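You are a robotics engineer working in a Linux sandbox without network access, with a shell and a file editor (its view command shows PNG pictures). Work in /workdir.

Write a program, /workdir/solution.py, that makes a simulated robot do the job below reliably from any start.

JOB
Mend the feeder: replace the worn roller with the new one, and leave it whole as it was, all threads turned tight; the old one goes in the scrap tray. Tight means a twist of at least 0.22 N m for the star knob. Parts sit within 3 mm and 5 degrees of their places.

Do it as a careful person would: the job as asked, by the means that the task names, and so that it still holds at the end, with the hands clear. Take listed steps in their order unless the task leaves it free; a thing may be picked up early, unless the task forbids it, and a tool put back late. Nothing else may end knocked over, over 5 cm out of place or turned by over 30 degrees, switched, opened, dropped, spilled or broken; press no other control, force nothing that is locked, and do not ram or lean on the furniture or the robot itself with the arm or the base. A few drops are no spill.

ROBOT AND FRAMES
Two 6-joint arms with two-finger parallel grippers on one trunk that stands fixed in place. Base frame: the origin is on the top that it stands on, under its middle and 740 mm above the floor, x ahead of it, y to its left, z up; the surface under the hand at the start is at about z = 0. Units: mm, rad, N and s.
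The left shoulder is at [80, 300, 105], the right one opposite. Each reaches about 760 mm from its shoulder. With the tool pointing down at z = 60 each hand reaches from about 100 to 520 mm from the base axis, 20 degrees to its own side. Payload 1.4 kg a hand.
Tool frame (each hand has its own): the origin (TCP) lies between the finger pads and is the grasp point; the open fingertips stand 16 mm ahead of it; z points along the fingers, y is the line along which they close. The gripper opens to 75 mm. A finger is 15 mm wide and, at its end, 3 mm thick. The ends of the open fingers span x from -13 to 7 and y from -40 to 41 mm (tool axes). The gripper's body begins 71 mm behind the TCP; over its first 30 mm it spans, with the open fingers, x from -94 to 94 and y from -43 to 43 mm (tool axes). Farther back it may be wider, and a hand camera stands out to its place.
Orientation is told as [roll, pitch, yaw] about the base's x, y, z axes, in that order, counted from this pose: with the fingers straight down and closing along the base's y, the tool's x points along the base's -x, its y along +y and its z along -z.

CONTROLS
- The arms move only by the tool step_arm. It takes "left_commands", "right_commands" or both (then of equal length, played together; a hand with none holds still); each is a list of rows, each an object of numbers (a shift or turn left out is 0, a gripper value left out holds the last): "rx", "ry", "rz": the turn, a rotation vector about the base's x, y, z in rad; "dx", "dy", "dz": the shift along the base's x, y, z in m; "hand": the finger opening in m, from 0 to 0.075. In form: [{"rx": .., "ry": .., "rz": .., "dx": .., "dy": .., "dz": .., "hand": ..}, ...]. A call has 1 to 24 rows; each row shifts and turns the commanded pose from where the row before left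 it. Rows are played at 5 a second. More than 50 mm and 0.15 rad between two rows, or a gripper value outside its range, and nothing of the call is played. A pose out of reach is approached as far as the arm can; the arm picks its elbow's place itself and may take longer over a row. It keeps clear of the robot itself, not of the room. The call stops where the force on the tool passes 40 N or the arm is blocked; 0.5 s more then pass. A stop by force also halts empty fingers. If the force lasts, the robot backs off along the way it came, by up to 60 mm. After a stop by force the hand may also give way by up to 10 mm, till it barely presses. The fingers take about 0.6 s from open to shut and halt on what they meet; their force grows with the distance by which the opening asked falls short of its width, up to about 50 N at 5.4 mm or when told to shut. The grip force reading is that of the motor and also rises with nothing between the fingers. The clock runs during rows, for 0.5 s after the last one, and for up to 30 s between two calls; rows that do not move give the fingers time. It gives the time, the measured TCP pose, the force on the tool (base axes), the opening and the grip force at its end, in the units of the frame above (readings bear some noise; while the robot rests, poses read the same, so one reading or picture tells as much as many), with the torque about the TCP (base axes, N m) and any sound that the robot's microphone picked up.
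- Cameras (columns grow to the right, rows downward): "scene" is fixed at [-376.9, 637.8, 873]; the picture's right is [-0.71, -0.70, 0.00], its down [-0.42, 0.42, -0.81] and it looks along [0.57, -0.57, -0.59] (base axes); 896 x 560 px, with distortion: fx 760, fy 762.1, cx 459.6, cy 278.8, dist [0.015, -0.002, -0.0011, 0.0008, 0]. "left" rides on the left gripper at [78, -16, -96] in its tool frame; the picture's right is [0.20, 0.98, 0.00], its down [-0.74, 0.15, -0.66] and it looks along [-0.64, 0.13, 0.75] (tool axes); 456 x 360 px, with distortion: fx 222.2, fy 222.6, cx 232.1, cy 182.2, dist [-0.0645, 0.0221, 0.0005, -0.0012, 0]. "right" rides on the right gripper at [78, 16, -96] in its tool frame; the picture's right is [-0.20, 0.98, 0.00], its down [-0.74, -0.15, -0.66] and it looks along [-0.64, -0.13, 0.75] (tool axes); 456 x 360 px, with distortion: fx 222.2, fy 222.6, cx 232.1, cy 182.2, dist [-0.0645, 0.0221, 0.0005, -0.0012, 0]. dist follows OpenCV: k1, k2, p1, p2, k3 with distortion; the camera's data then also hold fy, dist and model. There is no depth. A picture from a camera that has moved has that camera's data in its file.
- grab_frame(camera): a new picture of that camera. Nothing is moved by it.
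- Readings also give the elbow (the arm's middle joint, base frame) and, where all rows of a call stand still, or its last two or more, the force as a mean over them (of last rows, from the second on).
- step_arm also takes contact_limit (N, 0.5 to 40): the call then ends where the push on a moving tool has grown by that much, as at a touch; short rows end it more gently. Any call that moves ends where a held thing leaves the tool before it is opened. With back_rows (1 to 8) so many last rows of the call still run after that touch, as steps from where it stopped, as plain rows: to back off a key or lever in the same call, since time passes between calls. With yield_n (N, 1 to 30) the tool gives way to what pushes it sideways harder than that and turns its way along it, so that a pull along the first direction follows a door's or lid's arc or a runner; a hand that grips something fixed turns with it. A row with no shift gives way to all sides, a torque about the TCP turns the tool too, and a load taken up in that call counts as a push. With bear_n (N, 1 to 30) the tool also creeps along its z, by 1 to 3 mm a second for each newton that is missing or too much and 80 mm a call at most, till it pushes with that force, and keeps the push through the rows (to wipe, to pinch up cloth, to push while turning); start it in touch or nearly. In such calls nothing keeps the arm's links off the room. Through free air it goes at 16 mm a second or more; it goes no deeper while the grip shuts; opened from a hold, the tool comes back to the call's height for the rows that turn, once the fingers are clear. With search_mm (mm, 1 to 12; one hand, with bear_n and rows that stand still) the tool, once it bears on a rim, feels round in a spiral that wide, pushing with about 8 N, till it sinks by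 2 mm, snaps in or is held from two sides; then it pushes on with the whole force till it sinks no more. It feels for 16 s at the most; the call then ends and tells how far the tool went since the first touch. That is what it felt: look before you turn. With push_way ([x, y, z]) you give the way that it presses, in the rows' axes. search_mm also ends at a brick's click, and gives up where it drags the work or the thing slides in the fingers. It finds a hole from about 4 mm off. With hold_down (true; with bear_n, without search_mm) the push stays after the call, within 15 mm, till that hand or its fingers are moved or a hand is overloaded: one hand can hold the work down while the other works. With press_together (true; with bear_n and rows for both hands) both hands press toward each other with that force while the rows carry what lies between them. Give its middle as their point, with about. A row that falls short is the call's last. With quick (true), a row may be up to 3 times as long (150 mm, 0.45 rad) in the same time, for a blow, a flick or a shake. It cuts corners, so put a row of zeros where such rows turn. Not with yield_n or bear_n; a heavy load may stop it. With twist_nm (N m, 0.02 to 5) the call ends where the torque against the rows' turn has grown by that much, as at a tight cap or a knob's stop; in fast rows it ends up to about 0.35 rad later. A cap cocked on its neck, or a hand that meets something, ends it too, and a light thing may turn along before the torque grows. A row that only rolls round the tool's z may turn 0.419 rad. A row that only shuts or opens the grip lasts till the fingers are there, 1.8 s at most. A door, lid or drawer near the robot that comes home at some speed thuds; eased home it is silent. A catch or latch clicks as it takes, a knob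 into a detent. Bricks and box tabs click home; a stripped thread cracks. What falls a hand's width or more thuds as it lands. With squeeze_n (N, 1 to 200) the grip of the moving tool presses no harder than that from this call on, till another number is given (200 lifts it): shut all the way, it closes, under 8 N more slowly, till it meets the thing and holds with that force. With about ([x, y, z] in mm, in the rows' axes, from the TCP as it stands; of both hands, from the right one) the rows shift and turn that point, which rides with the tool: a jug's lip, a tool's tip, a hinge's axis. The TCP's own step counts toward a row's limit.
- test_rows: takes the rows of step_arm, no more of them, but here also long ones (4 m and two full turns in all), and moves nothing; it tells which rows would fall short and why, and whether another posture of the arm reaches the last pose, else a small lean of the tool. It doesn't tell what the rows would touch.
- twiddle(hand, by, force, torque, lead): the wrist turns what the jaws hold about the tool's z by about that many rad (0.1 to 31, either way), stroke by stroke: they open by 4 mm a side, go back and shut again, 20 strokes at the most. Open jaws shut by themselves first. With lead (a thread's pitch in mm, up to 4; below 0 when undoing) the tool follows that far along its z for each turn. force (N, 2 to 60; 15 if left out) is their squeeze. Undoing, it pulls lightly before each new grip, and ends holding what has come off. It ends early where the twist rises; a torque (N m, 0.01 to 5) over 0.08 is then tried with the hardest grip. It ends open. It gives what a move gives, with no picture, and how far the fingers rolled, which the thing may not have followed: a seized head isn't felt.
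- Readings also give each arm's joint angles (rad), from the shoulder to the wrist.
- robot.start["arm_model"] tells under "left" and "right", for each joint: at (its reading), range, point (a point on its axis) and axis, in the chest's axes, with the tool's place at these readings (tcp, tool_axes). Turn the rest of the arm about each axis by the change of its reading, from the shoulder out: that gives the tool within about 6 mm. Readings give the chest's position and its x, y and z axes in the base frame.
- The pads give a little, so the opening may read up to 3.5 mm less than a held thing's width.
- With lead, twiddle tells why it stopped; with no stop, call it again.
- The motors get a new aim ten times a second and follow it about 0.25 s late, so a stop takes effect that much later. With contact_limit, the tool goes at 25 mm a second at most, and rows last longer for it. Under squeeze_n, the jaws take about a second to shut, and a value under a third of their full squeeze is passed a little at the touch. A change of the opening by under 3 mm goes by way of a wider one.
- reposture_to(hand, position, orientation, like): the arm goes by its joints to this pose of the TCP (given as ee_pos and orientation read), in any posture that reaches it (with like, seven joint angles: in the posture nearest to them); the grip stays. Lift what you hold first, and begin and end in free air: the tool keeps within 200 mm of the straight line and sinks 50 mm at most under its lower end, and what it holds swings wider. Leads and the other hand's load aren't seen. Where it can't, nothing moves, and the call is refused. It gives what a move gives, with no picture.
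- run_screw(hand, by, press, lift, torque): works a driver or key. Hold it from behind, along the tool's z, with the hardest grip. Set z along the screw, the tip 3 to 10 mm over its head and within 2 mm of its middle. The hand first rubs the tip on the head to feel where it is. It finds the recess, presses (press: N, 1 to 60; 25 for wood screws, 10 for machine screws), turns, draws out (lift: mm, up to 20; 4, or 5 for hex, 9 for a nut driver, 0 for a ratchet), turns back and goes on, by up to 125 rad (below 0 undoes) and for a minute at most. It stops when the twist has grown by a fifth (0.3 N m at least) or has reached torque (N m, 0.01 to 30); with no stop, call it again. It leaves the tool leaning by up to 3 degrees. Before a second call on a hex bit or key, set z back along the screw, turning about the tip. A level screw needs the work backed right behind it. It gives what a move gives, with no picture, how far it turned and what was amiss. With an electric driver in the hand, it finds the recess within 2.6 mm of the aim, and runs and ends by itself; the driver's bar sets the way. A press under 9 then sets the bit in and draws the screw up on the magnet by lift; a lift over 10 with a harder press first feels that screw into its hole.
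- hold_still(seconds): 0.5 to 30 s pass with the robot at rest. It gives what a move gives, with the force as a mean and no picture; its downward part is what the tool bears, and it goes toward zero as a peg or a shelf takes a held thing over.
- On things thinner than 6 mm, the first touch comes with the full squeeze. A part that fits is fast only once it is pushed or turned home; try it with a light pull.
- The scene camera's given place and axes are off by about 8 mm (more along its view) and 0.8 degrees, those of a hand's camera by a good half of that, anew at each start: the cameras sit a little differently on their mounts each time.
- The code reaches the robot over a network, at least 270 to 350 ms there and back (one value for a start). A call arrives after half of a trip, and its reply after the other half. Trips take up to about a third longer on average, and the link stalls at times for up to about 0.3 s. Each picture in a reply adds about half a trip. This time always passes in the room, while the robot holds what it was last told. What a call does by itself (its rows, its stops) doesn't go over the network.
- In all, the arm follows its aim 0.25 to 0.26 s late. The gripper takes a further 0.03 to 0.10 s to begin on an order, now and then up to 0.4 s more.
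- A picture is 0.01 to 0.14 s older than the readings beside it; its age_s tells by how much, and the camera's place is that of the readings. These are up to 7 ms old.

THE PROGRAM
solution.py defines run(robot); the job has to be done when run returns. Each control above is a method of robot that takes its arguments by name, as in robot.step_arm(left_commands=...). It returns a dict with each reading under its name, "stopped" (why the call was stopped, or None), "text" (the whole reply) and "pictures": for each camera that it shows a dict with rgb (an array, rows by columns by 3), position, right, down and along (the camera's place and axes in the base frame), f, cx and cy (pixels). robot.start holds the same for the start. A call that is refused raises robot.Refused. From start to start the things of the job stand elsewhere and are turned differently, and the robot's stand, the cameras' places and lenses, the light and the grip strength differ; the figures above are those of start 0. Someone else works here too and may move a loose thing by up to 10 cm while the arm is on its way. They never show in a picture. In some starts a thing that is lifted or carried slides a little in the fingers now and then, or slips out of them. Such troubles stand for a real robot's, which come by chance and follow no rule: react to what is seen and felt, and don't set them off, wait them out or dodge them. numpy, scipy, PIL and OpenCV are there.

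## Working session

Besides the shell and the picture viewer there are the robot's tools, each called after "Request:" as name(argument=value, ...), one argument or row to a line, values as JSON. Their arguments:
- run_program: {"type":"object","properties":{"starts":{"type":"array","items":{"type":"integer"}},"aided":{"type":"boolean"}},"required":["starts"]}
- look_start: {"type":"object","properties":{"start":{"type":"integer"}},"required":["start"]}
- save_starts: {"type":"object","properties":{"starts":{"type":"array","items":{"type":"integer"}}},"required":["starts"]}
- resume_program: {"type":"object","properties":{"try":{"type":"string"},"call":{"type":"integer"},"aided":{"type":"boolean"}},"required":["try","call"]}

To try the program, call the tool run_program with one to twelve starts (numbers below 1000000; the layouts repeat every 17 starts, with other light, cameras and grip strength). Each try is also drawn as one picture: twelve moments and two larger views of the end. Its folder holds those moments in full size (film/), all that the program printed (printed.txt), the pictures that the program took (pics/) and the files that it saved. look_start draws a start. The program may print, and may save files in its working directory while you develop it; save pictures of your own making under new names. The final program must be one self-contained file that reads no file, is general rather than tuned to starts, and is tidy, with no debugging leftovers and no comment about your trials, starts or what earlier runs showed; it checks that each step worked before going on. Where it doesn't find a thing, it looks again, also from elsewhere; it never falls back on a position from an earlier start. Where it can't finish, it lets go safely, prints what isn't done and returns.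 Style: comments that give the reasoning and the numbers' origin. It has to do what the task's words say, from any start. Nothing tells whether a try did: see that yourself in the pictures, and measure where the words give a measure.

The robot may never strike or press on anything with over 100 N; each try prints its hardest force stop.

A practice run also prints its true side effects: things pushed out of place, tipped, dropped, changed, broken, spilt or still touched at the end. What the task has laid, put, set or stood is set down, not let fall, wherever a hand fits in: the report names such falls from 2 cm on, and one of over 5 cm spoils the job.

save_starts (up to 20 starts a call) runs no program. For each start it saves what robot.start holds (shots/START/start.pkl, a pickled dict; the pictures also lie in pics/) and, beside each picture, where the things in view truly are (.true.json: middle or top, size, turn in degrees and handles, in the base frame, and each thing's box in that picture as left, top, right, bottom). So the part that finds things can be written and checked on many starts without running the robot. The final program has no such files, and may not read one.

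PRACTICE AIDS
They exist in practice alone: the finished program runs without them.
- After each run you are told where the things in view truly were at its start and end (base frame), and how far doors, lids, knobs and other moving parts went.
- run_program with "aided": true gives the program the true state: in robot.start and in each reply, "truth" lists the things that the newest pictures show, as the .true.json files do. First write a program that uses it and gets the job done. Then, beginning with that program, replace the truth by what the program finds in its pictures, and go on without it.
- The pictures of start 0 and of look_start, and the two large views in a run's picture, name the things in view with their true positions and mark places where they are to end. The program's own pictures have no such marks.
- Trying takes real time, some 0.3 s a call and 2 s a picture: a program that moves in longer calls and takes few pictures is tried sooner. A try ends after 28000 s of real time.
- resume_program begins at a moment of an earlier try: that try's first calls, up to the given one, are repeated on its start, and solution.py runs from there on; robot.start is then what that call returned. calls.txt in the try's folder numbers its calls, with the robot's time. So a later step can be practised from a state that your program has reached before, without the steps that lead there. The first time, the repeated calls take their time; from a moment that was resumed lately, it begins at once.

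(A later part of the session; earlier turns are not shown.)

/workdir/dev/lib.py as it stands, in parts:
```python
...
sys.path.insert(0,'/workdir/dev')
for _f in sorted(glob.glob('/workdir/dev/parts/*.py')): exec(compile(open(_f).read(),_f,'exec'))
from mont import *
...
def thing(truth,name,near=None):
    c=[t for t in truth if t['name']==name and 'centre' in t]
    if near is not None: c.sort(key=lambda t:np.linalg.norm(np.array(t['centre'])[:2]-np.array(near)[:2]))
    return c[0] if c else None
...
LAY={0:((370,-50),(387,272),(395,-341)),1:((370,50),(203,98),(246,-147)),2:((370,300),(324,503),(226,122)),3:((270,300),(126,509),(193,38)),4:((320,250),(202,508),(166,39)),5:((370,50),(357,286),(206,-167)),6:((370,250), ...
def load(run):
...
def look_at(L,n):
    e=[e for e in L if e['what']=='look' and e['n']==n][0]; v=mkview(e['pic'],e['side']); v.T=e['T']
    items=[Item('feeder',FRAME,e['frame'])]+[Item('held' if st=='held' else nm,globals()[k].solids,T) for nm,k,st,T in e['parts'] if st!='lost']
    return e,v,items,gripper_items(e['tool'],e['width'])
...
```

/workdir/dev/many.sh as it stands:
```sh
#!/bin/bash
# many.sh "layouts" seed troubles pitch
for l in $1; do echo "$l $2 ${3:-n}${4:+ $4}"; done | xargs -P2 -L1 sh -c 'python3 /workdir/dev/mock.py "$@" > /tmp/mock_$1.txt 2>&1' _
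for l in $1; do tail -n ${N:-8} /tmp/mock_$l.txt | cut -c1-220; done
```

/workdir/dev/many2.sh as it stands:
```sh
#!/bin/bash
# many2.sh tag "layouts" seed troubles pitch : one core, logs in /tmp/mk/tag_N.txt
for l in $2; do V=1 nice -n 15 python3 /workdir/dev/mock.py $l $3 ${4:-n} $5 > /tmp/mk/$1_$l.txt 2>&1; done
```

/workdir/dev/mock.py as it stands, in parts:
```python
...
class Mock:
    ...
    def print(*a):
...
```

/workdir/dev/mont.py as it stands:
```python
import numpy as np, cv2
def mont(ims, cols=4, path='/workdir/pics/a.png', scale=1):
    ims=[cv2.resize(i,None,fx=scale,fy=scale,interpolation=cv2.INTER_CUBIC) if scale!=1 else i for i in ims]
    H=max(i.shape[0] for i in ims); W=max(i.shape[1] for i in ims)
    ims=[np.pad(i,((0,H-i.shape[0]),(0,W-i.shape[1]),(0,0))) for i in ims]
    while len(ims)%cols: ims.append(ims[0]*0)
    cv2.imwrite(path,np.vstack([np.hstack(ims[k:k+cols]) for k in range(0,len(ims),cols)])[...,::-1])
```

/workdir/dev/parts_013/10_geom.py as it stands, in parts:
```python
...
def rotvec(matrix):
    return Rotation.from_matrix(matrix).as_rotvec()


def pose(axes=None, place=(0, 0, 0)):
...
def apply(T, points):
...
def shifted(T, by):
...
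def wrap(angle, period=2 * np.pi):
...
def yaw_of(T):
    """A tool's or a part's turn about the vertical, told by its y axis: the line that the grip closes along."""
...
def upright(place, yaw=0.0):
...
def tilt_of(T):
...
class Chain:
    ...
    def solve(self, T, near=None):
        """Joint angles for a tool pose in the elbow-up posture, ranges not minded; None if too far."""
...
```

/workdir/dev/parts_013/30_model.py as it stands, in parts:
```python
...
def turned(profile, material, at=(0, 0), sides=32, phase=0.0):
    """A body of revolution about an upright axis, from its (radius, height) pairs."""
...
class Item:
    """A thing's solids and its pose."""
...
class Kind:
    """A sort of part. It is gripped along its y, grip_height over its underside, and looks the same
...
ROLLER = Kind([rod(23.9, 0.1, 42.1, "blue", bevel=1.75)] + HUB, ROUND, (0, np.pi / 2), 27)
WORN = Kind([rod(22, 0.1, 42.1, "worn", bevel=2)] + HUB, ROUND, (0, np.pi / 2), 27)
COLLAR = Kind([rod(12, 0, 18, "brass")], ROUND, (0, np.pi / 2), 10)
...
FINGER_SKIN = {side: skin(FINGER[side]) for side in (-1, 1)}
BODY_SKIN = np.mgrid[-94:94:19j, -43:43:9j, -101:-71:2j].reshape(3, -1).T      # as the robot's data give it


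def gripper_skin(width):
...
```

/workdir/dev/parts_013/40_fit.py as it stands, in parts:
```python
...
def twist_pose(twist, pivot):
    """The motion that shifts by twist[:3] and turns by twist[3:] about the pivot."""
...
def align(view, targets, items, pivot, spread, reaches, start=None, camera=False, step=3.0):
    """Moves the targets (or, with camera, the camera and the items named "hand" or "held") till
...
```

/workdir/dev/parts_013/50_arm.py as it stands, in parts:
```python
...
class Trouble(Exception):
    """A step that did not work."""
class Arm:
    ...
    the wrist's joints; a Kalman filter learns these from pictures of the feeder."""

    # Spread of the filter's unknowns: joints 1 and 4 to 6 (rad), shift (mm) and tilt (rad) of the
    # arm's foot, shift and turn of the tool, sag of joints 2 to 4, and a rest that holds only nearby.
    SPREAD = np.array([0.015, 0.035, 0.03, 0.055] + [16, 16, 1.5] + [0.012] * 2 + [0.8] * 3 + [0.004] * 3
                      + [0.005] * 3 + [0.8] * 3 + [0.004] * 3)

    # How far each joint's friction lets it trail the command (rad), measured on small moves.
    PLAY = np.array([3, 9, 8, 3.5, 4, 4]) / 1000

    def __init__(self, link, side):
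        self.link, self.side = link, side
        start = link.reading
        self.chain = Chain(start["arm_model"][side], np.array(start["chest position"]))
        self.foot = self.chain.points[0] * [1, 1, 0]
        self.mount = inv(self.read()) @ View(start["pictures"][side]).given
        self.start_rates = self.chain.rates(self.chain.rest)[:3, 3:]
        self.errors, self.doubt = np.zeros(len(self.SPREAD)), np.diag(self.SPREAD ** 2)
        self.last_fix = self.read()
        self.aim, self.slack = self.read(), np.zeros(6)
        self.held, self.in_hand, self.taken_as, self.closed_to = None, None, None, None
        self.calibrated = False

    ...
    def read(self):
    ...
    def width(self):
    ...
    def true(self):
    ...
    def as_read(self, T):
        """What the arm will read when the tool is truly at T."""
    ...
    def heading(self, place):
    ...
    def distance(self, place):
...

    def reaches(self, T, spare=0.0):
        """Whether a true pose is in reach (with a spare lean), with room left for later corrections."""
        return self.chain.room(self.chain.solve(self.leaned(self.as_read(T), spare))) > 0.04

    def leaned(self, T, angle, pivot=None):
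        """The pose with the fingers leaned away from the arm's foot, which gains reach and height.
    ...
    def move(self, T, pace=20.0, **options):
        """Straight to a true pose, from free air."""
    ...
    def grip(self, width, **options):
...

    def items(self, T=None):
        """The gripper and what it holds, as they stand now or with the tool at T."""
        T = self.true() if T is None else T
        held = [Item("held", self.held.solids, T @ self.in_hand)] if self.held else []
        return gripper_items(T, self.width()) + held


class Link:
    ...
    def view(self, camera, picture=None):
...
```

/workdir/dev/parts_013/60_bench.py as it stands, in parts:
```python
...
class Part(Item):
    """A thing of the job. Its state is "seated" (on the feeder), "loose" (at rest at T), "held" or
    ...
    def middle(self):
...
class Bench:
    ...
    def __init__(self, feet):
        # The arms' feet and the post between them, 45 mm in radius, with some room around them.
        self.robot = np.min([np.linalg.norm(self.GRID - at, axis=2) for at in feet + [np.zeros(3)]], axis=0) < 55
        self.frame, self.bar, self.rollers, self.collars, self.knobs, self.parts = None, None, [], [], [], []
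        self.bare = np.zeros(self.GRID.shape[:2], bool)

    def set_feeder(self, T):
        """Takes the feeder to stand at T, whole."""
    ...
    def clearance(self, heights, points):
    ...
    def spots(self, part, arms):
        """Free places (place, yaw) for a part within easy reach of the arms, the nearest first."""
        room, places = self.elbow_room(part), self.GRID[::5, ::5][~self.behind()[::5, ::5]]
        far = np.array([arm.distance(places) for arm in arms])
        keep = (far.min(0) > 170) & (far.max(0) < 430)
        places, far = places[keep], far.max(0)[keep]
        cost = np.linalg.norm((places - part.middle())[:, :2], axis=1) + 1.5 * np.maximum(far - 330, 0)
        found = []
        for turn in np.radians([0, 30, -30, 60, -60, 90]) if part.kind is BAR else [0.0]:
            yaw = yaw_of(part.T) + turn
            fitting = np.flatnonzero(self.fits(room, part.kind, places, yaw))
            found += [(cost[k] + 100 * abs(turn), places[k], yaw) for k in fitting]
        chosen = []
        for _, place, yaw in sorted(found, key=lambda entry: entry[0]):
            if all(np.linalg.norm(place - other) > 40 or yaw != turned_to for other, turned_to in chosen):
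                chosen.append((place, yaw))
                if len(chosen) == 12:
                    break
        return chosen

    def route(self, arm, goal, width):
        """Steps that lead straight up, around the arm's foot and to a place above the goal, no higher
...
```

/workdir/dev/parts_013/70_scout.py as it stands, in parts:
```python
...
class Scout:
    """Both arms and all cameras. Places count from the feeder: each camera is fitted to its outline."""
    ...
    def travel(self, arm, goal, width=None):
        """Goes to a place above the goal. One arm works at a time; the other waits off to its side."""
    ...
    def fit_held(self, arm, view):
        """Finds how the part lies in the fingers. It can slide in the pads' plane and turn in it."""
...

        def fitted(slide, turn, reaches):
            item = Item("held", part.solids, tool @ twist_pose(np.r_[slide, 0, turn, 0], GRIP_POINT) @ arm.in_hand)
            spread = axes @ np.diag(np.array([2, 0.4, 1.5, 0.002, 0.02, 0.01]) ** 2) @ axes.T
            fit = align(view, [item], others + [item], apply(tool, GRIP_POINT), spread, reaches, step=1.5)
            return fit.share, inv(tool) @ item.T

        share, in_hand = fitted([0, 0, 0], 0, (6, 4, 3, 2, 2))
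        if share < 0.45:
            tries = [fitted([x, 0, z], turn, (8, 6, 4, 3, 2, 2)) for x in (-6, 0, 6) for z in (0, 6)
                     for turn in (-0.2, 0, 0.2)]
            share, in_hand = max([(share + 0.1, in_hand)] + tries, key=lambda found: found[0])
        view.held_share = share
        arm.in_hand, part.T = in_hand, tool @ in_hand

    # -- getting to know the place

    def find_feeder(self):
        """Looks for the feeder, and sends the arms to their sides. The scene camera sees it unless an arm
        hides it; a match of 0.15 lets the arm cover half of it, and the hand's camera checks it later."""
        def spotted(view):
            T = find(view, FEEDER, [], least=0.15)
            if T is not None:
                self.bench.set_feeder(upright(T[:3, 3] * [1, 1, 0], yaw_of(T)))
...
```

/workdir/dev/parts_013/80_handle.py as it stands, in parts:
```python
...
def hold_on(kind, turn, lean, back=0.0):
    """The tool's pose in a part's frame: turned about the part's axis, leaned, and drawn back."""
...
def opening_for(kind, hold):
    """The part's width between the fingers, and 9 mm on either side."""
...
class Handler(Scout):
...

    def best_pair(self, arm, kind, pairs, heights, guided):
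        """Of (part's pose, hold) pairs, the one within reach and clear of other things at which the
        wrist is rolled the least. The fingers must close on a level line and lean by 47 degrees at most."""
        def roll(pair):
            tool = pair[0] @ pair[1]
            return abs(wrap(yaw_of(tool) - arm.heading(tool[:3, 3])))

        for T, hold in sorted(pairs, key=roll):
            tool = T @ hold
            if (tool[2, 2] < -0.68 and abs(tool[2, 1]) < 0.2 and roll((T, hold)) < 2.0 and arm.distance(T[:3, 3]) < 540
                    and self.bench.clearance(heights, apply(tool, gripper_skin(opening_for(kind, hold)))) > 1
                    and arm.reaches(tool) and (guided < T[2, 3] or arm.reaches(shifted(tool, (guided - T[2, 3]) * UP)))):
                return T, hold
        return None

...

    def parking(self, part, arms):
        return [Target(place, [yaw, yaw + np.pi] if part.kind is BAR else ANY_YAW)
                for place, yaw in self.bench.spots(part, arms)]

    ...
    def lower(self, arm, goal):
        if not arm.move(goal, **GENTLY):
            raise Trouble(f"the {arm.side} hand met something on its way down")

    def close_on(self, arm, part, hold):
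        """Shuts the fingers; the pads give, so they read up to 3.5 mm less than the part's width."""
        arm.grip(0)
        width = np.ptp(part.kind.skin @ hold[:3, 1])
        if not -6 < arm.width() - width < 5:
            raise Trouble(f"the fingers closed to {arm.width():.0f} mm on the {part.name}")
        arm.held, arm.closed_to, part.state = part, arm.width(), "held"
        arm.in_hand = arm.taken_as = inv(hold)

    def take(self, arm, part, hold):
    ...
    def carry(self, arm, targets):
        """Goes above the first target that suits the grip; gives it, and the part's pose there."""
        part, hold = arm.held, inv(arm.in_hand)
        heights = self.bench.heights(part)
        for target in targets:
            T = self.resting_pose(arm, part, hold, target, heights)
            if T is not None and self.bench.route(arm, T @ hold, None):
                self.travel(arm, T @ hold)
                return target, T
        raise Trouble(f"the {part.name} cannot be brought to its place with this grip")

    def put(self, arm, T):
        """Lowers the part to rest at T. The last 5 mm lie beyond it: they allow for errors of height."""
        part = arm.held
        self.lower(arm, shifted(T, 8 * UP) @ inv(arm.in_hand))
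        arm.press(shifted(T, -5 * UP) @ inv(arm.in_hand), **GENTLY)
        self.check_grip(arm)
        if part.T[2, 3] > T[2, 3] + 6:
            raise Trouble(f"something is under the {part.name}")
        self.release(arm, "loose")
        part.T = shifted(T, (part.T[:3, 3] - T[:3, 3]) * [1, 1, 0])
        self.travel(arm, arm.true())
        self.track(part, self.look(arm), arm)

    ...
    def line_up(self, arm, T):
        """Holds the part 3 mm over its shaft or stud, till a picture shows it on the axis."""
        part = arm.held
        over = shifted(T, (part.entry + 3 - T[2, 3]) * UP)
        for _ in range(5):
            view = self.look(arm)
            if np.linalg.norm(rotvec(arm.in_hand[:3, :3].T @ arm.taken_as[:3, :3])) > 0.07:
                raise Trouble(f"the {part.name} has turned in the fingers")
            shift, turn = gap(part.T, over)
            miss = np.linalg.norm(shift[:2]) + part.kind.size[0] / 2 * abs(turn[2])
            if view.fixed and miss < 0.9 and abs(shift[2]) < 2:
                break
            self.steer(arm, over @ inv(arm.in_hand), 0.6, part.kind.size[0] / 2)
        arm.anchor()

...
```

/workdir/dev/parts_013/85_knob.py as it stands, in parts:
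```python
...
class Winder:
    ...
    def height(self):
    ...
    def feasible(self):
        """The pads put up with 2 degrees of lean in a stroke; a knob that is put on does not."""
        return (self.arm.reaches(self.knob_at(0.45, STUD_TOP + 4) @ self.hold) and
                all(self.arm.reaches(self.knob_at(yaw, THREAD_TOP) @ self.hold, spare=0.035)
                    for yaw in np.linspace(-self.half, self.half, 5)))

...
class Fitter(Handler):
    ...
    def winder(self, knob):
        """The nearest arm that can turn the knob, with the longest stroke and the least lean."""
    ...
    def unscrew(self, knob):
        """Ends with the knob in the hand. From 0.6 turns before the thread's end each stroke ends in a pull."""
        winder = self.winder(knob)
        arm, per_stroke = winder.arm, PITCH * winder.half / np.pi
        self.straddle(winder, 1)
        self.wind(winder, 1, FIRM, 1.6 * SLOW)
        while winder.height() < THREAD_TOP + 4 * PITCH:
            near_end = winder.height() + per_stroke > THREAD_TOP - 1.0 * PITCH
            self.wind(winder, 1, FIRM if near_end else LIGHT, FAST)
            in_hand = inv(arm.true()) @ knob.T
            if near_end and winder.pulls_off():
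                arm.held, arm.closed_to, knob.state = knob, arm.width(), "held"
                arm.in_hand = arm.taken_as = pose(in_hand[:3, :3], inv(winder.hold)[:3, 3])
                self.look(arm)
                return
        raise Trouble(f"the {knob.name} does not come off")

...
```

View /workdir/pics/a.png

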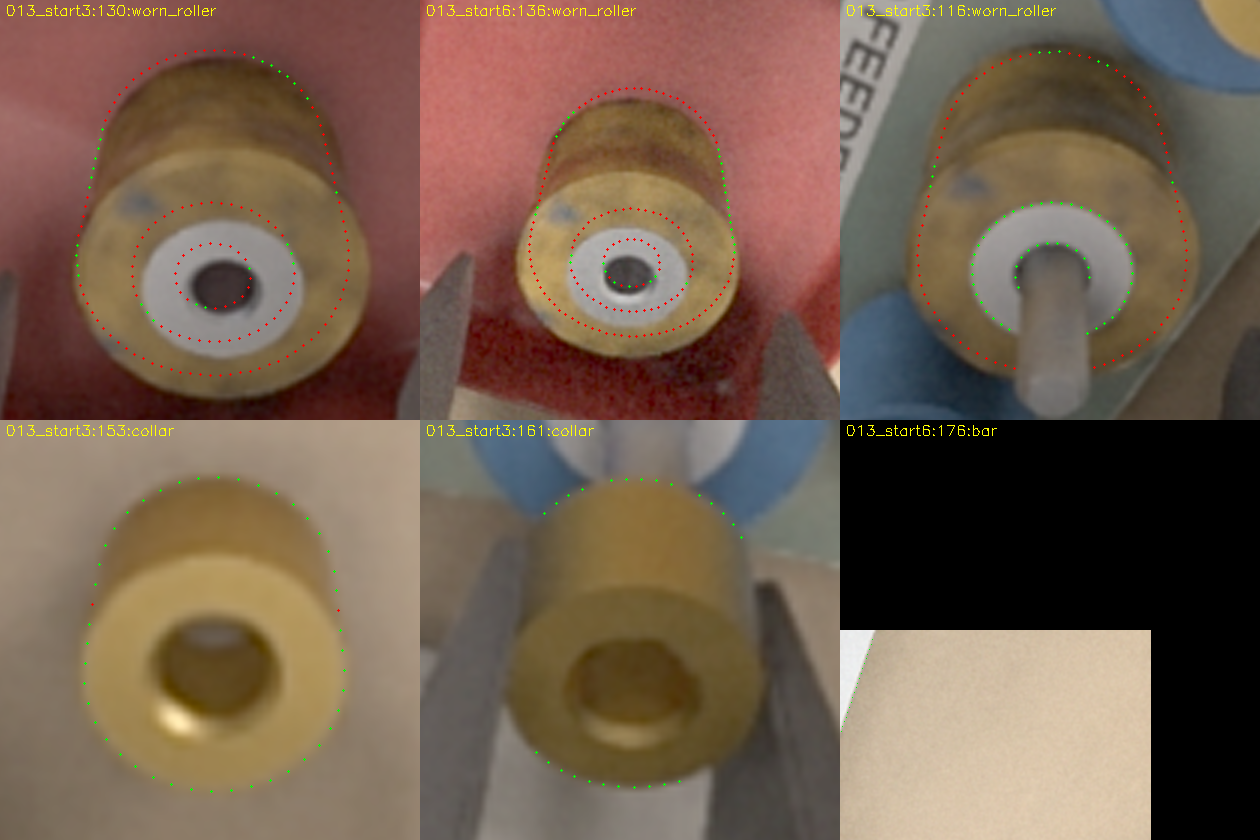

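```bash
cd /workdir; cat > dev/ed.py <<'EOF'
P='/workdir/dev/parts/'
import glob
def sub(f,a,b):
    f=glob.glob(P+f+'*.py')[0]; s=open(f).read(); assert s.count(a)==1,(f,a,s.count(a)); open(f,'w').write(s.replace(a,b))
def between(f,a,z,b):
    "replaces from a up to (not including) z"
    f=glob.glob(P+f+'*.py')[0]; s=open(f).read(); assert s.count(a)==1,(f,a,s.count(a)); i=s.index(a); j=s.index(z,i+1) if z else len(s); open(f,'w').write(s[:i]+b+s[j:])
EOF
python3 - <<'EOF'
exec(open('/workdir/dev/ed.py').read())
sub('30','''WORN = Kind([rod(22, 0.1, 42.1, "worn", bevel=2)] + HUB, ROUND, (0, np.pi / 2), 27)''',
'''WORN = Kind([turned([(r, 21.1 + end * z) for r, z in ((21.8, 0), (23.9, 14), (23.9, 19.2), (22.2, 21))], "worn")
             for end in (1, -1)] + HUB, ROUND, (0, np.pi / 2), 27)''')
sub('30','''BODY_SKIN = np.mgrid[-94:94:19j, -43:43:9j, -101:-71:2j].reshape(3, -1).T      # as the robot's data give it
''','''# The body as the robot's data give it, and the fingers' rail, which hangs 22 mm lower on the far side.
BODY_SKIN = np.hstack([np.mgrid[-94:94:19j, -43:43:9j, -101:-71:2j].reshape(3, -1),
                       np.mgrid[-96:-68:5j, -46:46:13j, -49:-49:1j].reshape(3, -1)]).T
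''')
sub('50','[3, 9, 8, 3.5, 4, 4]','[2.5, 8.5, 7.5, 3.3, 3, 3.3]')
sub('50','''    def reaches(self, T, spare=0.0):
        """Whether a true pose is in reach (with a spare lean), with room left for later corrections."""
        return self.chain.room(self.chain.solve(self.leaned(self.as_read(T), spare))) > 0.04
''','''    def reaches(self, T, room=0.04, spare=0.0):
        """Whether a true pose is in reach (with a spare lean), with room left for later corrections."""
        return self.chain.room(self.chain.solve(self.leaned(self.as_read(T), spare))) > room
''')
sub('50','''        self.held, self.in_hand, self.taken_as, self.closed_to = None, None, None, None
''','''        self.held, self.closed_to = None, None
        self.in_hand = self.taken_as = self.settled_as = None      # its pose in the tool: now, at first, since it last slid
''')
sub('50','''    def items(self, T=None):''','''    def hold(self, part, in_hand):
        self.held, self.closed_to, part.state = part, self.width(), "held"
        self.in_hand = self.taken_as = self.settled_as = in_hand

    def items(self, T=None):''')
between('70','''        def fitted(slide, turn, reaches):''','''    # -- getting to know''','''        def fitted(start, spread, reaches):
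            item = Item("held", part.solids, tool @ twist_pose(start, GRIP_POINT) @ arm.settled_as)
            spread = axes @ np.diag(np.square(spread)) @ axes.T
            fit = align(view, [item], others + [item], apply(tool, GRIP_POINT), spread, reaches, step=1.5)
            return fit.share, inv(tool) @ item.T

        # The distance from the camera shows only in the outline's size, which glints falsify by 1 %. So
        # the part is kept near where it was, unless the picture plainly says that it has slid.
        share, in_hand = fitted(np.zeros(6), [0.8, 0.4, 0.45, 0.002, 0.008, 0.01], (6, 4, 3, 2, 2))
        moved = np.linalg.norm(apply(in_hand, part.kind.middle) - apply(arm.settled_as, part.kind.middle))
        if share < 0.6 or moved > 2.2:
            tries = [(fitted(np.array([x, 0, z, 0, turn, 0]), [3, 0.4, 3, 0.002, 0.03, 0.01], (8, 6, 4, 3, 2, 2)), turn)
                     for x in (-6, 0, 6) for z in (0, 6) for turn in (-0.2, 0, 0.2)]
            (slid_share, slid), _ = max(tries, key=lambda found: found[0][0] - 0.5 * abs(found[1]))
            if slid_share > (share if moved > 2.2 else max(share + 0.2, 0.6)):
                share, in_hand, arm.settled_as = slid_share, slid, slid
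        view.held_share = share
        arm.in_hand, part.T = in_hand, tool @ in_hand

''')
between('80','''    def best_pair(''','''    def parking(''','''    def best_pair(self, arm, kind, pairs, heights, guided, ahead):
        """Of (part's pose, hold) pairs, the one within reach and clear of other things at which the
        wrist is rolled the least. The fingers must close on a level line and lean by 47 degrees at most.
        Planning ahead asks for more room, since the grip will not come out just as planned."""
        gap_left, room = (1.5, 0.06) if ahead else (-2.5, 0.025)

        def roll(tool):
            return abs(wrap(yaw_of(tool) - arm.heading(tool[:3, 3])))

        def cost(pair):
            tool = pair[0] @ pair[1]
            return roll(tool) + sum(np.linalg.norm((tool - met)[:2, 3]) < 25 and abs(wrap(yaw_of(tool) - yaw_of(met))) < 0.5
                                    for met in self.bench.met) * np.pi

        for T, hold in sorted(pairs, key=cost):
            tool = T @ hold
            if (tool[2, 2] < -0.68 and abs(tool[2, 1]) < 0.2 and roll(tool) < 2.0 and arm.distance(T[:3, 3]) < 540
                    and self.bench.clearance(heights, apply(tool, gripper_skin(opening_for(kind, hold)))) > gap_left
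                    and all(arm.reaches(shifted(tool, rise * UP), room) for rise in {0, max(guided - T[2, 3], 0)})):
                return T, hold
        return None

    def resting_pose(self, arm, part, hold, target, heights, ahead=False):
        pairs = [(T, hold) for T in target.poses(part.kind, hold)]
        pair = self.best_pair(arm, part.kind, pairs, heights, target.guided, ahead)
        return pair and pair[0]

    def plan(self, part, targets_for, arms, leans=None):
        """An arm and a hold that serve both where the part is and at one of that arm's targets."""
        kind, standing = part.kind, tilt_of(part.T) < 0.3
        # A lean gains height. A part on its side is gripped at a slant and turned up by leaning the other way.
        leans = leans or ((0, 0.09, 0.17, 0.26, 0.35, 0.45) if standing else (0.56, -0.56, 0.785, -0.785, 1.1, 2.356, -2.356))
        poses = [part.T]
        if not standing and kind is not KNOB:
            poses.append(part.T @ twist_pose(np.r_[0, 0, 0, np.pi, 0, 0], kind.middle))      # its ends are alike
        step = max(kind.period if abs(part.T[2, 2]) > 0.95 else kind.period / 2, ANY_YAW[1])
        guided = part.entry + 4 if part.state == "seated" else 0.0
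        arms = sorted(arms, key=lambda arm: arm.distance(part.middle()))
        targets = {arm: targets_for(arm) for arm in arms}
        # A change of hands is worth it where it saves two steps of lean.
        options = sorted([(k + 1.5 * (arm is not self.working), arm, lean, back) for arm in arms
                          for k, lean in enumerate(leans) for back in (0, 3)], key=lambda option: option[0])
        for heights in (self.bench.heights(part, 6), self.bench.heights(part, 3)):
            for _, arm, lean, back in options:
                pairs = [(T, hold_on(kind, turn, lean, back)) for T in poses for turn in np.arange(0, 6.28, step)]
                while pair := self.best_pair(arm, kind, pairs, heights, guided, True):
                    if any(self.resting_pose(arm, part, pair[1], target, heights, True) is not None for target in targets[arm]):
                        part.T = pair[0]
                        return arm, pair[1]
                    pairs = [other for other in pairs if kind is BAR and other[1] is not pair[1]]
        return None

''')
sub('80','''        if not arm.move(goal, **GENTLY):
            raise''','''        if not arm.move(goal, **GENTLY):
            self.bench.met.append(goal)
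            raise''')
sub('80','''        """Shuts the fingers; the pads give, so they read up to 3.5 mm less than the part's width."""
        arm.grip(0)
''','''        """Shuts the fingers; the pads give, so they read up to 3.5 mm less than the part's width."""
        off = (inv(arm.true()) @ part.T - inv(hold))[:3, 3] * [1, 0, 1]      # the fingers centre it along y
        arm.grip(0)
''')
sub('80','''        arm.held, arm.closed_to, part.state = part, arm.width(), "held"
        arm.in_hand = arm.taken_as = inv(hold)
''','''        arm.hold(part, shifted(inv(hold), off))
''')
sub('80','''        heights = self.bench.heights(part)
        for target in targets:
            T = self.resting_pose(arm, part, hold, target, heights)
            if T is not None and self.bench.route(arm, T @ hold, None):
                self.travel(arm, T @ hold)
                return target, T
''','''        for heights in (self.bench.heights(part, margin) for margin in (12, 6, 3, 0)):
            for target in targets:
                T = self.resting_pose(arm, part, hold, target, heights)
                if T is not None and self.bench.route(arm, T @ hold, None):
                    self.travel(arm, T @ hold)
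                    return target, T
''')
sub('80','''            raise Trouble(f"something is under the {part.name}")''','''            self.bench.met.append(T @ inv(arm.in_hand))
            raise Trouble(f"the {part.name} does not come down to rest")''')
sub('80','''miss < 0.9 and abs(shift[2]) < 2:''','''miss < 1.2 and abs(shift[2]) < 2:''')
sub('80','''inv(arm.in_hand), 0.6, part.kind.size[0] / 2)''','''inv(arm.in_hand), 0.9, part.kind.size[0] / 2)''')
sub('60','''        self.bare = np.zeros(self.GRID.shape[:2], bool)
''','''        self.bare = np.zeros(self.GRID.shape[:2], bool)
        self.met = []      # tool poses on the way to which the hand met something
''')
sub('60','''        places, far = places[keep], far.max(0)[keep]
''','''        for met in self.met:
            keep &= np.linalg.norm((places - met[:3, 3])[:, :2], axis=1) > 45
        places, far = places[keep], far.max(0)[keep]
''')
sub('85','''                arm.held, arm.closed_to, knob.state = knob, arm.width(), "held"
                arm.in_hand = arm.taken_as = pose(in_hand[:3, :3], inv(winder.hold)[:3, 3])
''','''                arm.hold(knob, pose(in_hand[:3, :3], inv(winder.hold)[:3, 3]))
''')
EOF
cat > dev/t_refit.py <<'EOF'
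# re-runs fit_held on logged looks, against the truth
exec(open('/workdir/dev/lib.py').read())
TN={'KNOB':'star knob','BAR':'bridge bar','COLLAR':'brass collar','WORN':'worn roller','ROLLER':'new roller','TRAY':'scrap tray'}
E={}
for run in sys.argv[1:]:
    L=load(run); lay=int(run.split('start')[1])%17; F=upright([*LAY[lay][0],0]); was=None
    for e in [e for e in L if e['what']=='look']:
        if not e['held']: was=None; continue
        _,v,items,hand=look_at(L,e['n']); nm,k,st,T=[p for p in e['parts'] if p[2]=='held'][0]; kind=globals()[k]
        t=thing(e['truth'],TN[k],apply(T,kind.middle)); c=apply(e['frame']@inv(F),t['centre'])
        if was is None:
            class A: pass
            a=A(); a.held=Part(nm,kind); ih=e['in_hand'].copy(); R=rotvec(ih[:3,:3]@TOOL_DOWN)
            ih[:3,3]+=apply(inv(e['tool']),c)-apply(ih,kind.middle)+np.random.default_rng(e['n']).normal(size=3)*[.7,0,.5]; a.settled_as=ih; was=1
        a.true=lambda:e['tool']; a.width=lambda:e['width']
        class B: things=lambda s:[i for i in items if i.name!='held']
        s=Scout.__new__(Scout); s.bench=B(); s0=a.settled_as; s.fit_held(a,v)
        err=apply(a.held.T,kind.middle)-c; E.setdefault(k,[]).append(err@e['tool'][:3,:3])
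        if s0 is not a.settled_as or np.abs(err).max()>1.6: print(run,e['n'],nm,'slid' if s0 is not a.settled_as else '',err,round(v.held_share,2))
for k,x in E.items(): print(k,len(x),np.mean(x,0),np.std(x,0))
EOF
python3 dev/t_refit.py 013_start0 013_start1 013_start3 013_start6
```

```text
013_start1 104 bar  [ 0.59  0.5  -1.7 ] 0.78
013_start6 146 new roller  [ 0.27 -1.62  0.14] 0.92
013_start6 202 bar  [-0.04 -0.5   1.88] 0.76
013_start6 231 right knob  [ 2.03 -0.12 -1.14] 0.75
KNOB 46 [-0.16 -0.16  0.16] [0.72 0.38 0.55]
BAR 17 [-0.02 -0.2  -0.38] [0.54 0.33 0.93]
COLLAR 13 [ 0.1   0.09 -0.06] [0.25 0.37 0.47]
WORN 4 [0.09 0.02 0.28] [0.49 0.2  0.4 ]
ROLLER 8 [ 0.1  -0.1   0.13] [0.33 0.61 0.28]
```

```bash
cd /workdir; N=4 dev/many.sh "1 10 13 7" 0
```

```text
RESULT ['1', '0', 'n'] ('OK', [np.float64(0.43), np.float64(0.43)]) sim 641 calls 271 pics 70 cpu 33 (mock 19)
RESULT ['10', '0', 'n'] ('OK', [np.float64(0.43), np.float64(0.32)]) sim 667 calls 285 pics 75 cpu 36 (mock 20)
1261 no grip on the right knob suits where it has to go
1438 no grip on the right knob suits where it has to go
1438 giving up, as no grip on the right knob suits where it has to go; not done: put on the right knob, put on the left knob
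RESULT ['13', '0', 'n'] (('FAIL', ['knob0', 'knob1']), [0.0, 0.0]) sim 1446 calls 947 pics 293 cpu 82 (mock 42)
1313 no grip on the right knob suits where it has to go
1490 no grip on the right knob suits where it has to go
1490 giving up, as no grip on the right knob suits where it has to go; not done: put on the right knob, put on the left knob
RESULT ['7', '0', 'n'] (('FAIL', ['knob0', 'knob1']), [0.0, 0.0]) sim 1497 calls 972 pics 301 cpu 91 (mock 53)
```

```bash
cd /workdir; python3 - <<'EOF'
exec(open('/workdir/dev/ed.py').read())
sub('85','STUD_TOP + 4) @ self.hold) and','STUD_TOP + 4) @ self.hold, 0.07) and')
EOF
N=4 dev/many.sh "13 7" 0; ALL="0 1 2 3 4 5 6 7 8 9 10 11 12 13 14 15 16"
(nohup sh -c "dev/many2.sh msd '$ALL' 1 msd; dev/many2.sh p4 '$ALL' 2 n 4.5; dev/many2.sh m4 '$ALL' 3 n -4.5" >/dev/null 2>&1 &) ; sleep 2; ls /tmp/mk
```

```text
RESULT ['13', '0', 'n'] ('OK', [np.float64(0.43), np.float64(0.43)]) sim 589 calls 252 pics 65 cpu 25 (mock 17)
RESULT ['7', '0', 'n'] ('OK', [np.float64(0.43), np.float64(0.43)]) sim 646 calls 278 pics 73 cpu 31 (mock 18)
msd_0.txt
```

Request:
run_program(
  starts=[19,21,22,24],
  aided=true,
)

```text
start 19: the program ran to its end; ended at 769 s after 309 calls; force stops 0; side effects: none; picture: runs/014_start19/film.png
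truly, at the start (base frame, mm): rubber roller middle [370.0, 360.0, 43.0], turned -90.0 degrees; brass collar middle [370.0, 360.0, 73.0], turned -90.0 degrees; new roller middle [324.0, 503.0, 21.0], turned 179.0 degrees; brass collar middle [370.0, 300.0, 73.0], turned -90.0 degrees; rubber roller middle [370.0, 240.0, 43.0], turned -90.0 degrees; brass collar middle [370.0, 240.0, 73.0], turned -90.0 degrees; bridge bar middle [370.0, 300.0, 90.0], turned -90.0 degrees; star knob middle [370.0, 415.0, 110.0], turned -90.0 degrees; star knob middle [370.0, 185.0, 110.0], turned -90.0 degrees; worn roller middle [370.0, 300.0, 43.0], turned -90.0 degrees; scrap tray middle [226.0, 122.0, 18.0], turned -62.0 degrees; leaflet middle [668.0, 259.0, 133.0], turned -86.0 degrees; edge band roll middle [700.0, -200.0, 11.0], turned -65.0 degrees
truly, at the end (base frame, mm): rubber roller middle [370.0, 360.0, 43.0], turned -90.0 degrees; brass collar middle [370.0, 360.0, 73.0], turned -90.0 degrees; new roller middle [370.0, 300.0, 43.0], turned -132.0 degrees; brass collar middle [370.0, 300.0, 73.0], turned -179.0 degrees; rubber roller middle [370.0, 240.0, 43.0], turned -90.0 degrees; brass collar middle [370.0, 240.0, 73.0], turned -90.0 degrees; bridge bar middle [369.0, 300.0, 90.0], turned -90.0 degrees; star knob middle [370.0, 415.0, 110.0], turned -46.0 degrees; star knob middle [370.0, 185.0, 110.0], turned -23.0 degrees; worn roller middle [223.0, 123.0, 25.0], turned -61.0 degrees; scrap tray middle [226.0, 122.0, 18.0], turned -62.0 degrees
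138 #47 done: take off the left knob
248 #78 done: take off the right knob
278 #95 done: take off the bar
305 #110 done: take off the collar
337 #126 done: put the worn roller in the scrap tray
379 #148 done: put on the new roller
434 #182 the collar does not go onto its seat
479 #209 done: put on the collar
511 #227 done: put on the bar
642 #271 done: put on the right knob
764 #308 done: put on the left knob
769 #309 END real 2795 cpu 41

start 21: the program ran to its end; ended at 775 s after 325 calls; force stops 0; side effects: none; picture: runs/014_start21/film.png
truly, at the start (base frame, mm): rubber roller middle [320.0, 310.0, 43.0], turned -90.0 degrees; brass collar middle [320.0, 310.0, 73.0], turned -90.0 degrees; brass collar middle [320.0, 250.0, 73.0], turned -90.0 degrees; rubber roller middle [320.0, 190.0, 43.0], turned -90.0 degrees; brass collar middle [320.0, 190.0, 73.0], turned -90.0 degrees; bridge bar middle [320.0, 250.0, 90.0], turned -90.0 degrees; star knob middle [320.0, 365.0, 110.0], turned -90.0 degrees; star knob middle [320.0, 135.0, 110.0], turned -90.0 degrees; worn roller middle [320.0, 250.0, 43.0], turned -90.0 degrees; scrap tray top [166.0, 39.0, 4.0], turned -91.0 degrees; leaflet middle [539.0, 230.0, 133.0], turned -104.0 degrees; edge band roll middle [650.0, -250.0, 11.0], turned -65.0 degrees; scrap tray middle [166.0, 39.0, 18.0], turned -91.0 degrees
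truly, at the end (base frame, mm): rubber roller middle [320.0, 310.0, 43.0], turned -90.0 degrees; brass collar middle [320.0, 310.0, 73.0], turned -90.0 degrees; new roller middle [320.0, 250.0, 43.0], turned 123.0 degrees; brass collar middle [320.0, 250.0, 73.0], turned -102.0 degrees; rubber roller middle [320.0, 190.0, 43.0], turned -90.0 degrees; brass collar middle [320.0, 190.0, 73.0], turned -90.0 degrees; bridge bar middle [319.0, 251.0, 90.0], turned -90.0 degrees; star knob middle [320.0, 365.0, 110.0], turned -52.0 degrees; star knob middle [320.0, 135.0, 110.0], turned -35.0 degrees; worn roller middle [164.0, 37.0, 25.0], turned -90.0 degrees; scrap tray top [166.0, 39.0, 4.0], turned -91.0 degrees; leaflet middle [539.0, 230.0, 133.0], turned -104.0 degrees
132 #45 done: take off the left knob
240 #76 done: take off the right knob
270 #92 done: take off the bar
298 #108 done: take off the collar
326 #123 done: put the worn roller in the scrap tray
364 #144 done: put on the new roller
391 #161 the collar has turned in the fingers
451 #199 the collar does not go onto its seat
488 #224 done: put on the collar
528 #247 done: put on the bar
648 #284 done: put on the right knob
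770 #324 done: put on the left knob
774 #325 END real 2818 cpu 46

start 22: the program ran to its end; ended at 503 s after 219 calls; force stops 0; side effects: none; picture: runs/014_start22/film.png
truly, at the start (base frame, mm): rubber roller middle [370.0, 110.0, 43.0], turned -90.0 degrees; brass collar middle [370.0, 110.0, 73.0], turned -90.0 degrees; new roller middle [357.0, 286.0, 21.0], turned -131.0 degrees; brass collar middle [370.0, 50.0, 73.0], turned -90.0 degrees; rubber roller middle [370.0, -10.0, 43.0], turned -90.0 degrees; brass collar middle [370.0, -10.0, 73.0], turned -90.0 degrees; bridge bar middle [370.0, 50.0, 90.0], turned -90.0 degrees; star knob middle [370.0, 165.0, 110.0], turned -90.0 degrees; star knob middle [370.0, -65.0, 110.0], turned -90.0 degrees; worn roller middle [370.0, 50.0, 43.0], turned -90.0 degrees; scrap tray top [206.0, -167.0, 4.0], turned -107.0 degrees; scrap tray middle [206.0, -167.0, 18.0], turned -107.0 degrees; leaflet middle [604.0, 96.0, 133.0], turned -82.0 degrees; edge band roll middle [700.0, -450.0, 11.0], turned -65.0 degrees
truly, at the end (base frame, mm): rubber roller middle [370.0, 110.0, 43.0], turned -90.0 degrees; brass collar middle [370.0, 110.0, 73.0], turned -90.0 degrees; new roller middle [370.0, 50.0, 43.0], turned -59.0 degrees; brass collar middle [370.0, 50.0, 73.0], turned -105.0 degrees; rubber roller middle [370.0, -10.0, 43.0], turned -90.0 degrees; brass collar middle [370.0, -10.0, 73.0], turned -90.0 degrees; bridge bar middle [370.0, 49.0, 90.0], turned -90.0 degrees; star knob middle [267.0, 163.0, 13.0], turned -76.0 degrees; star knob middle [270.0, -60.0, 13.0], turned -105.0 degrees; worn roller middle [205.0, -168.0, 25.0], turned -150.0 degrees; scrap tray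 top [206.0, -167.0, 4.0], turned -107.0 degrees; scrap tray middle [206.0, -167.0, 18.0], turned -107.0 degrees
137 #47 done: take off the left knob
276 #95 done: take off the right knob
312 #115 done: take off the bar
342 #133 done: take off the collar
373 #149 done: put the worn roller in the scrap tray
407 #169 done: put on the new roller
437 #187 done: put on the collar
476 #211 done: put on the bar
493 #217 the right knob is not where it was
493 #217 no hand can get hold of the right knob
493 #217 no hand can get hold of the right knob
493 #217 no hand can get hold of the right knob
493 #217 no hand can get hold of the right knob
493 #217 no hand can get hold of the right knob
493 #217 giving up, as no hand can get hold of the right knob; not done: put on the right knob, put on the left knob
503 #219 END real 1653 cpu 33

start 24: the program ran to its end; ended at 746 s after 292 calls; force stops 0; side effects: none; picture: runs/014_start24/film.png
truly, at the start (base frame, mm): rubber roller middle [370.0, 110.0, 43.0], turned -90.0 degrees; brass collar middle [370.0, 110.0, 73.0], turned -90.0 degrees; new roller middle [242.0, 107.0, 21.0], turned 20.0 degrees; brass collar middle [370.0, 50.0, 73.0], turned -90.0 degrees; rubber roller middle [370.0, -10.0, 43.0], turned -90.0 degrees; brass collar middle [370.0, -10.0, 73.0], turned -90.0 degrees; bridge bar middle [370.0, 50.0, 90.0], turned -90.0 degrees; star knob middle [370.0, 165.0, 110.0], turned -90.0 degrees; star knob middle [370.0, -65.0, 110.0], turned -90.0 degrees; worn roller middle [370.0, 50.0, 43.0], turned -90.0 degrees; scrap tray top [255.0, -141.0, 4.0], turned -117.0 degrees; scrap tray middle [255.0, -141.0, 18.0], turned -117.0 degrees; leaflet middle [558.0, 46.0, 133.0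], turned -93.0 degrees; edge band roll middle [700.0, -450.0, 11.0], turned -65.0 degrees
truly, at the end (base frame, mm): rubber roller middle [370.0, 110.0, 43.0], turned -90.0 degrees; brass collar middle [370.0, 110.0, 73.0], turned -90.0 degrees; new roller middle [370.0, 50.0, 43.0], turned -12.0 degrees; brass collar middle [370.0, 50.0, 73.0], turned -107.0 degrees; rubber roller middle [370.0, -10.0, 43.0], turned -90.0 degrees; brass collar middle [370.0, -10.0, 73.0], turned -90.0 degrees; bridge bar middle [369.0, 50.0, 90.0], turned -90.0 degrees; star knob middle [370.0, 165.0, 110.0], turned -24.0 degrees; star knob middle [370.0, -65.0, 110.0], turned -19.0 degrees; worn roller middle [258.0, -140.0, 25.0], turned -75.0 degrees; scrap tray top [255.0, -141.0, 4.0], turned -117.0 degrees; scrap tray middle [255.0, -141.0, 18.0], turned -117.0 degrees
143 #47 done: take off the left knob
279 #93 done: take off the right knob
314 #113 done: take off the bar
346 #130 done: take off the collar
378 #148 done: put the worn roller in the scrap tray
416 #169 done: put on the new roller
449 #190 done: put on the collar
479 #208 done: put on the bar
610 #248 done: put on the right knob
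739 #291 done: put on the left knob
746 #292 END real 2552 cpu 47
```

```bash
cd /workdir; cp -r dev/parts dev/parts_014; f() { grep -v STATE runs/$1/trace.txt | sed -n "/$2/,/$3/p" | cut -c1-140 | sed 's/     look/ look/; s/  */ /g'; }; f 014_start19 "done: put on the new" "done: put on the collar"; echo; f 014_start21 "done: put on the new" "has turned"; echo;  f 014_start22 "done: put on the bar" "no hand"; python3 dev/t_truth.py 014_start19 014_start21 | grep "start\|collar"
```

```text
379 #148 done: put on the new roller
379 #148 plan collar _ _ None -> (left,<[0.0, 0.0, 20.0] y-135 t0>) 
386 #150 look left fixed 0.89/352 moved [-0.1 0.7 -0.6] [-0. -0.1 0.1]
386 #150 track collar _ left -> True 
390 #152 look left fixed 0.98/241 moved [-0.8 -1.1 0. ] [ 0.1 -0.1 -0.2]
390 #152 track collar _ left -> True 
395 #156 look left fixed 0.85/278 moved [ 0.3 0. -0.2] [0. 0. 0.] held 1.00 [-0.05 0.26 -0.24 -0. 0.03 0. ]
395 #156 take left collar <[0.0, 0.0, 20.0] y-135 t0> -> None 
399 #157 carry left _ -> (_,<[369.0, 300.2, 64.0] y135 t0>) 
399 #158 look left fixed 0.96/699 moved [ 0.7 -0.5 0.2] [-0.1 -0.1 -0.3] held 0.97 [-0.18 0.25 -0.15 -0. 0.01 0.01]
402 #161 look left fixed 0.96/714 moved [-0.2 -0.3 0. ] [-0. 0. 0.1] held 1.00 [-0.19 0.27 -0.15 -0. 0. -0. ]
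402 #161 line_up left <[369.0, 300.2, 64.0] y135 t0> -> None 
405 #162 push_to left <[369.0, 300.2, 64.0] y135 t0> 89.00 2 -> True 
407 #163 push_to left <[369.0, 300.2, 64.0] y135 t0> 64.00 6 -> True 
407 #164 look left fixed 0.92/771 moved [-0.9 0.4 0.4] [-0.1 0.1 0.1] held 1.00 [ 2.63 -0.16 -3.02 -0. 0.62 -0.02]
411 #166 look left fixed 0.95/717 moved [ 0.6 -0. -0.5] [-0. -0. 0.] held 0.98 [ 1.63 -0. -2.8 -0. 0.56 -0.01]
413 #168 look left fixed 0.96/723 moved [-0.4 0.2 -0.1] [ 0.1 0. -0.1] held 1.00 [ 1.58 -0.12 -2.79 0. 0.56 -0.02]
413 #168 line_up left <[369.0, 300.2, 64.0] y135 t0> -> None 
415 #169 push_to left <[369.0, 300.2, 64.0] y135 t0> 89.00 2 -> True 
418 #170 push_to left <[369.0, 300.2, 64.0] y135 t0> 64.00 6 -> True 
418 #171 look left fixed 0.94/795 moved [-0.6 -0.7 0.8] [-0. -0. -0.] held 1.00 [ 3.04 -0.2 -3.08 -0. 0.67 -0.03]
421 #173 look left fixed 0.96/722 moved [ 0.6 -0. -0.4] [-0. -0.1 -0.1] held 0.98 [ 1.57 -0.02 -2.8 -0. 0.57 -0.01]
424 #176 look left fixed 0.95/716 moved [1.1 0.1 0.7] [-0. -0.1 0.1] held 0.98 [ 1.64 -0.04 -2.8 -0. 0.56 -0.01]
426 #178 look left fixed 0.96/726 moved [-1.1 -0.6 -0.8] [-0. 0.2 -0.1] held 1.00 [ 1.58 -0.05 -2.8 -0. 0.56 -0.01]
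426 #178 line_up left <[369.0, 300.2, 64.0] y135 t0> -> None 
428 #179 push_to left <[369.0, 300.2, 64.0] y135 t0> 89.00 2 -> True 
431 #180 push_to left <[369.0, 300.2, 64.0] y135 t0> 64.00 6 -> True 
431 #181 look left fixed 0.92/774 moved [-0.5 -0. 0.7] [-0. 0. 0.] held 1.00 [ 3. -0.32 -3.07 -0. 0.67 -0.04]
434 #182 the collar does not go onto its seat
438 #183 carry left _ -> (_,<[270.0, 315.0, 0.0] y-150 t0>) 
438 #184 look left fixed 0.94/497 moved [-0.1 -0.7 0.3] [-0. -0.1 -0.2] held 1.00 [ 1.51 -0.11 -2.79 0. 0.56 -0.02]
448 #190 look left fixed 0.96/477 moved [-0.1 0.6 0.1] [-0. -0.1 0.2]
448 #190 track collar _ left -> True 
448 #190 put left <[270.0, 315.0, 0.0] y-150 t0> -> None 
448 #190 plan collar _ _ None -> (left,<[0.0, 0.0, 20.0] y90 t0>) 
454 #192 look left fixed 0.92/361 moved [-0.2 0.3 -0.7] [-0.1 -0.1 0.2]
454 #192 track collar _ left -> True 
458 #194 look left fixed 0.95/242 moved [-0.7 0.3 0. ] [-0. -0. 0.1]
458 #194 track collar _ left -> True 
463 #198 look left fixed 0.81/278 moved [ 0.4 -1. -0.2] [ 0.1 -0. -0.3] held 1.00 [-0.37 0.25 -0.32 -0. 0.02 -0. ]
463 #198 take left collar <[0.0, 0.0, 20.0] y90 t0> -> None 
467 #199 carry left _ -> (_,<[369.0, 300.2, 64.0] y-90 t0>) 
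467 #200 look left fixed 0.96/692 moved [ 0.8 -0.6 0.2] [-0.1 -0.1 -0.2] held 1.00 [-0.47 0.24 -0.3 -0. 0. -0. ]
469 #202 look left fixed 0.95/699 moved [-0.7 -0.6 -0.3] [-0.1 0.1 -0.1] held 1.00 [-0.5 0.24 -0.28 -0. -0.01 -0.01]
471 #204 look left fixed 0.96/707 moved [0.1 0.5 0.2] [ 0.1 -0. 0.1] held 1.00 [-0.5 0.27 -0.28 -0. -0. -0.01]
471 #204 line_up left <[369.0, 300.2, 64.0] y-90 t0> -> None 
473 #205 push_to left <[369.0, 300.2, 64.0] y-90 t0> 89.00 2 -> True 
476 #206 push_to left <[369.0, 300.2, 64.0] y-90 t0> 64.00 6 -> True 
476 #207 look left fixed 0.93/775 moved [-0.5 -0.2 0.6] [-0. 0. 0.] held 0.92 [ 0.36 -0.45 0.05 0. 0.01 0. ]
479 #209 insert left -> None 
479 #209 done: put on the collar

364 #144 done: put on the new roller
364 #144 plan collar _ _ None -> (left,<[0.0, 0.0, 20.0] y-15 t0>) 
367 #146 look left fixed 0.95/436 moved [-0.3 0.3 -0.1] [0.2 0. 0.1]
367 #146 track collar _ left -> True 
372 #148 look left fixed 0.78/249 moved [ 0.5 0.4 -0.9] [ 0. -0.1 -0.2]
372 #148 track collar _ left -> True 
377 #152 look left fixed 0.91/380 moved [-0.1 0.1 -0.3] [-0. -0.2 -0.1] held 1.00 [ 1.51 0.26 0.37 -0. 0.01 0.01]
377 #152 take left collar <[0.0, 0.0, 20.0] y-15 t0> -> None 
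381 #153 carry left _ -> (_,<[319.4, 250.0, 64.0] y-0 t0>) 
381 #154 look left fixed 0.93/718 moved [ 0.3 -0.6 0.2] [-0.1 -0.1 -0.2] held 0.91 [ 1.32 0.23 0.26 -0. 0.01 0.01]
383 #156 look left fixed 0.93/729 moved [-0.6 0.3 -0.3] [0. 0.1 0. ] held 0.96 [ 1.33 0.23 0.37 -0. -0.01 -0. ]
383 #156 line_up left <[319.4, 250.0, 64.0] y-0 t0> -> None 
385 #157 push_to left <[319.4, 250.0, 64.0] y-0 t0> 89.00 2 -> True 
387 #158 push_to left <[319.4, 250.0, 64.0] y-0 t0> 64.00 6 -> True 
387 #159 look left fixed 0.88/767 moved [-0.2 0.6 0.7] [-0.1 -0.1 0.1] held 0.83 [ -1.74 0.04 4.1 0. -11.45 0. ]
391 #161 look left fixed 0.94/694 moved [ 1.5 0. -1. ] [-0.1 -0.2 0.1] held 1.00 [ 1.7 0.22 0.63 -0. -9.86 -0. ]
391 #161 the collar has turned in the fingers

476 #211 done: put on the bar
476 #211 winder right knob -> W(right,0.17,60) 
476 #211 plan right knob _ _ _ -> (right,<[-1.7, 0.0, 23.9] y-0 t10>) 
490 #215 look right fixed 0.68/227 moved [ 0.2 -0.1 -0.1] [ 0. -0.1 -0. ]
490 #215 track right knob _ right -> True 
493 #217 look right fixed 0.58/140 moved [ 0.8 -0. -0. ] [ 0.1 -0.1 -0.1]
493 #217 sighted right knob _ _ -> True 
493 #217 track right knob _ right -> False 
493 #217 the right knob is not where it was
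493 #217 winder right knob -> W(right,0.26,60) 
493 #217 plan right knob _ _ -> None 
493 #217 plan right knob _ _ -> None 
493 #217 no hand can get hold of the right knob
014_start19
  102 F collar [ 0.5 -0.1 -0.6] w22.8
  104 F collar [ 0.6  0.6 -0.3] w22.8
  156 F collar [ 0.3 -0.3 -0.4] w22.5
  158 F collar [ 0.8  0.4 -0.7] w22.5
  161 F collar [ 0.6 -0.2 -0. ] w22.5
  164 F collar [-2.8 -0.3  2.6] w22.5
  166 F collar [-1.3 -0.7  2.1] w22.5
  168 F collar [-1.1 -0.1  2.4] w22.5
  171 F collar [-2.8 -0.5  2.6] w22.5
  173 F collar [-1.3 -0.3  2. ] w22.5
  176 F collar [-1.5 -0.2  2. ] w22.5
  178 F collar [-1.6 -0.2  2.3] w22.5
  181 F collar [-2.7 -0.4  2.6] w22.5
  184 F collar [-0.6 -1.4  2.8] w22.5
  198 F collar [ 0.7 -0.1 -1.1] w22.8
  200 F collar [ 0.9  0.2 -0.2] w22.8
  202 F collar [ 0.7 -0.2 -0.4] w22.8
  204 F collar [ 0.5  0.3 -0.8] w22.8
  207 F collar [-0.7 -0.4 -0.7] w22.8
014_start21
  100 F collar [ 0.   0.  -0.6] w22.2
  102 F collar [-0.3  0.1 -0. ] w22.2
  152 F collar [ 0.5  0.5 -0.7] w22.2
  154 F collar [-0.5  0.3  0. ] w22.2
  156 F collar [-0.5 -0.4  0.5] w22.2
  159 F collar [ 2.7 -0.8 -3.2] w22.2
  161 F collar [-0.7 -0.2  0.5] w22.2
  163 F collar [0.1 0.3 0.6] w22.2
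  178 F collar [ 0.6  0.  -0.8] w22.8
  180 F collar [-0.2  0.5  0.7] w22.8
  182 F collar [ 0.3 -0.4 -0.4] w22.8
  185 F collar [-2.4  0.6  2.8] w22.8
  187 F collar [-1.2  0.1  2.5] w22.8
  190 F collar [-2.6  0.3  2.9] w22.8
  192 F collar [-1.4  0.5  3.1] w22.8
  195 F collar [-1.4  0.5  2.4] w22.8
  198 F collar [-2.5  0.3  2.9] w22.8
  201 F collar [-0.7  1.1  1.7] w22.8
  214 F collar [ 0.4  0.3 -0.4] w22.8
  216 F collar [0.3 0.4 0.5] w22.8
  219 F collar [ 0.   0.2 -0.2] w22.8
  222 F collar [-0.  -0.   0.1] w22.8
```

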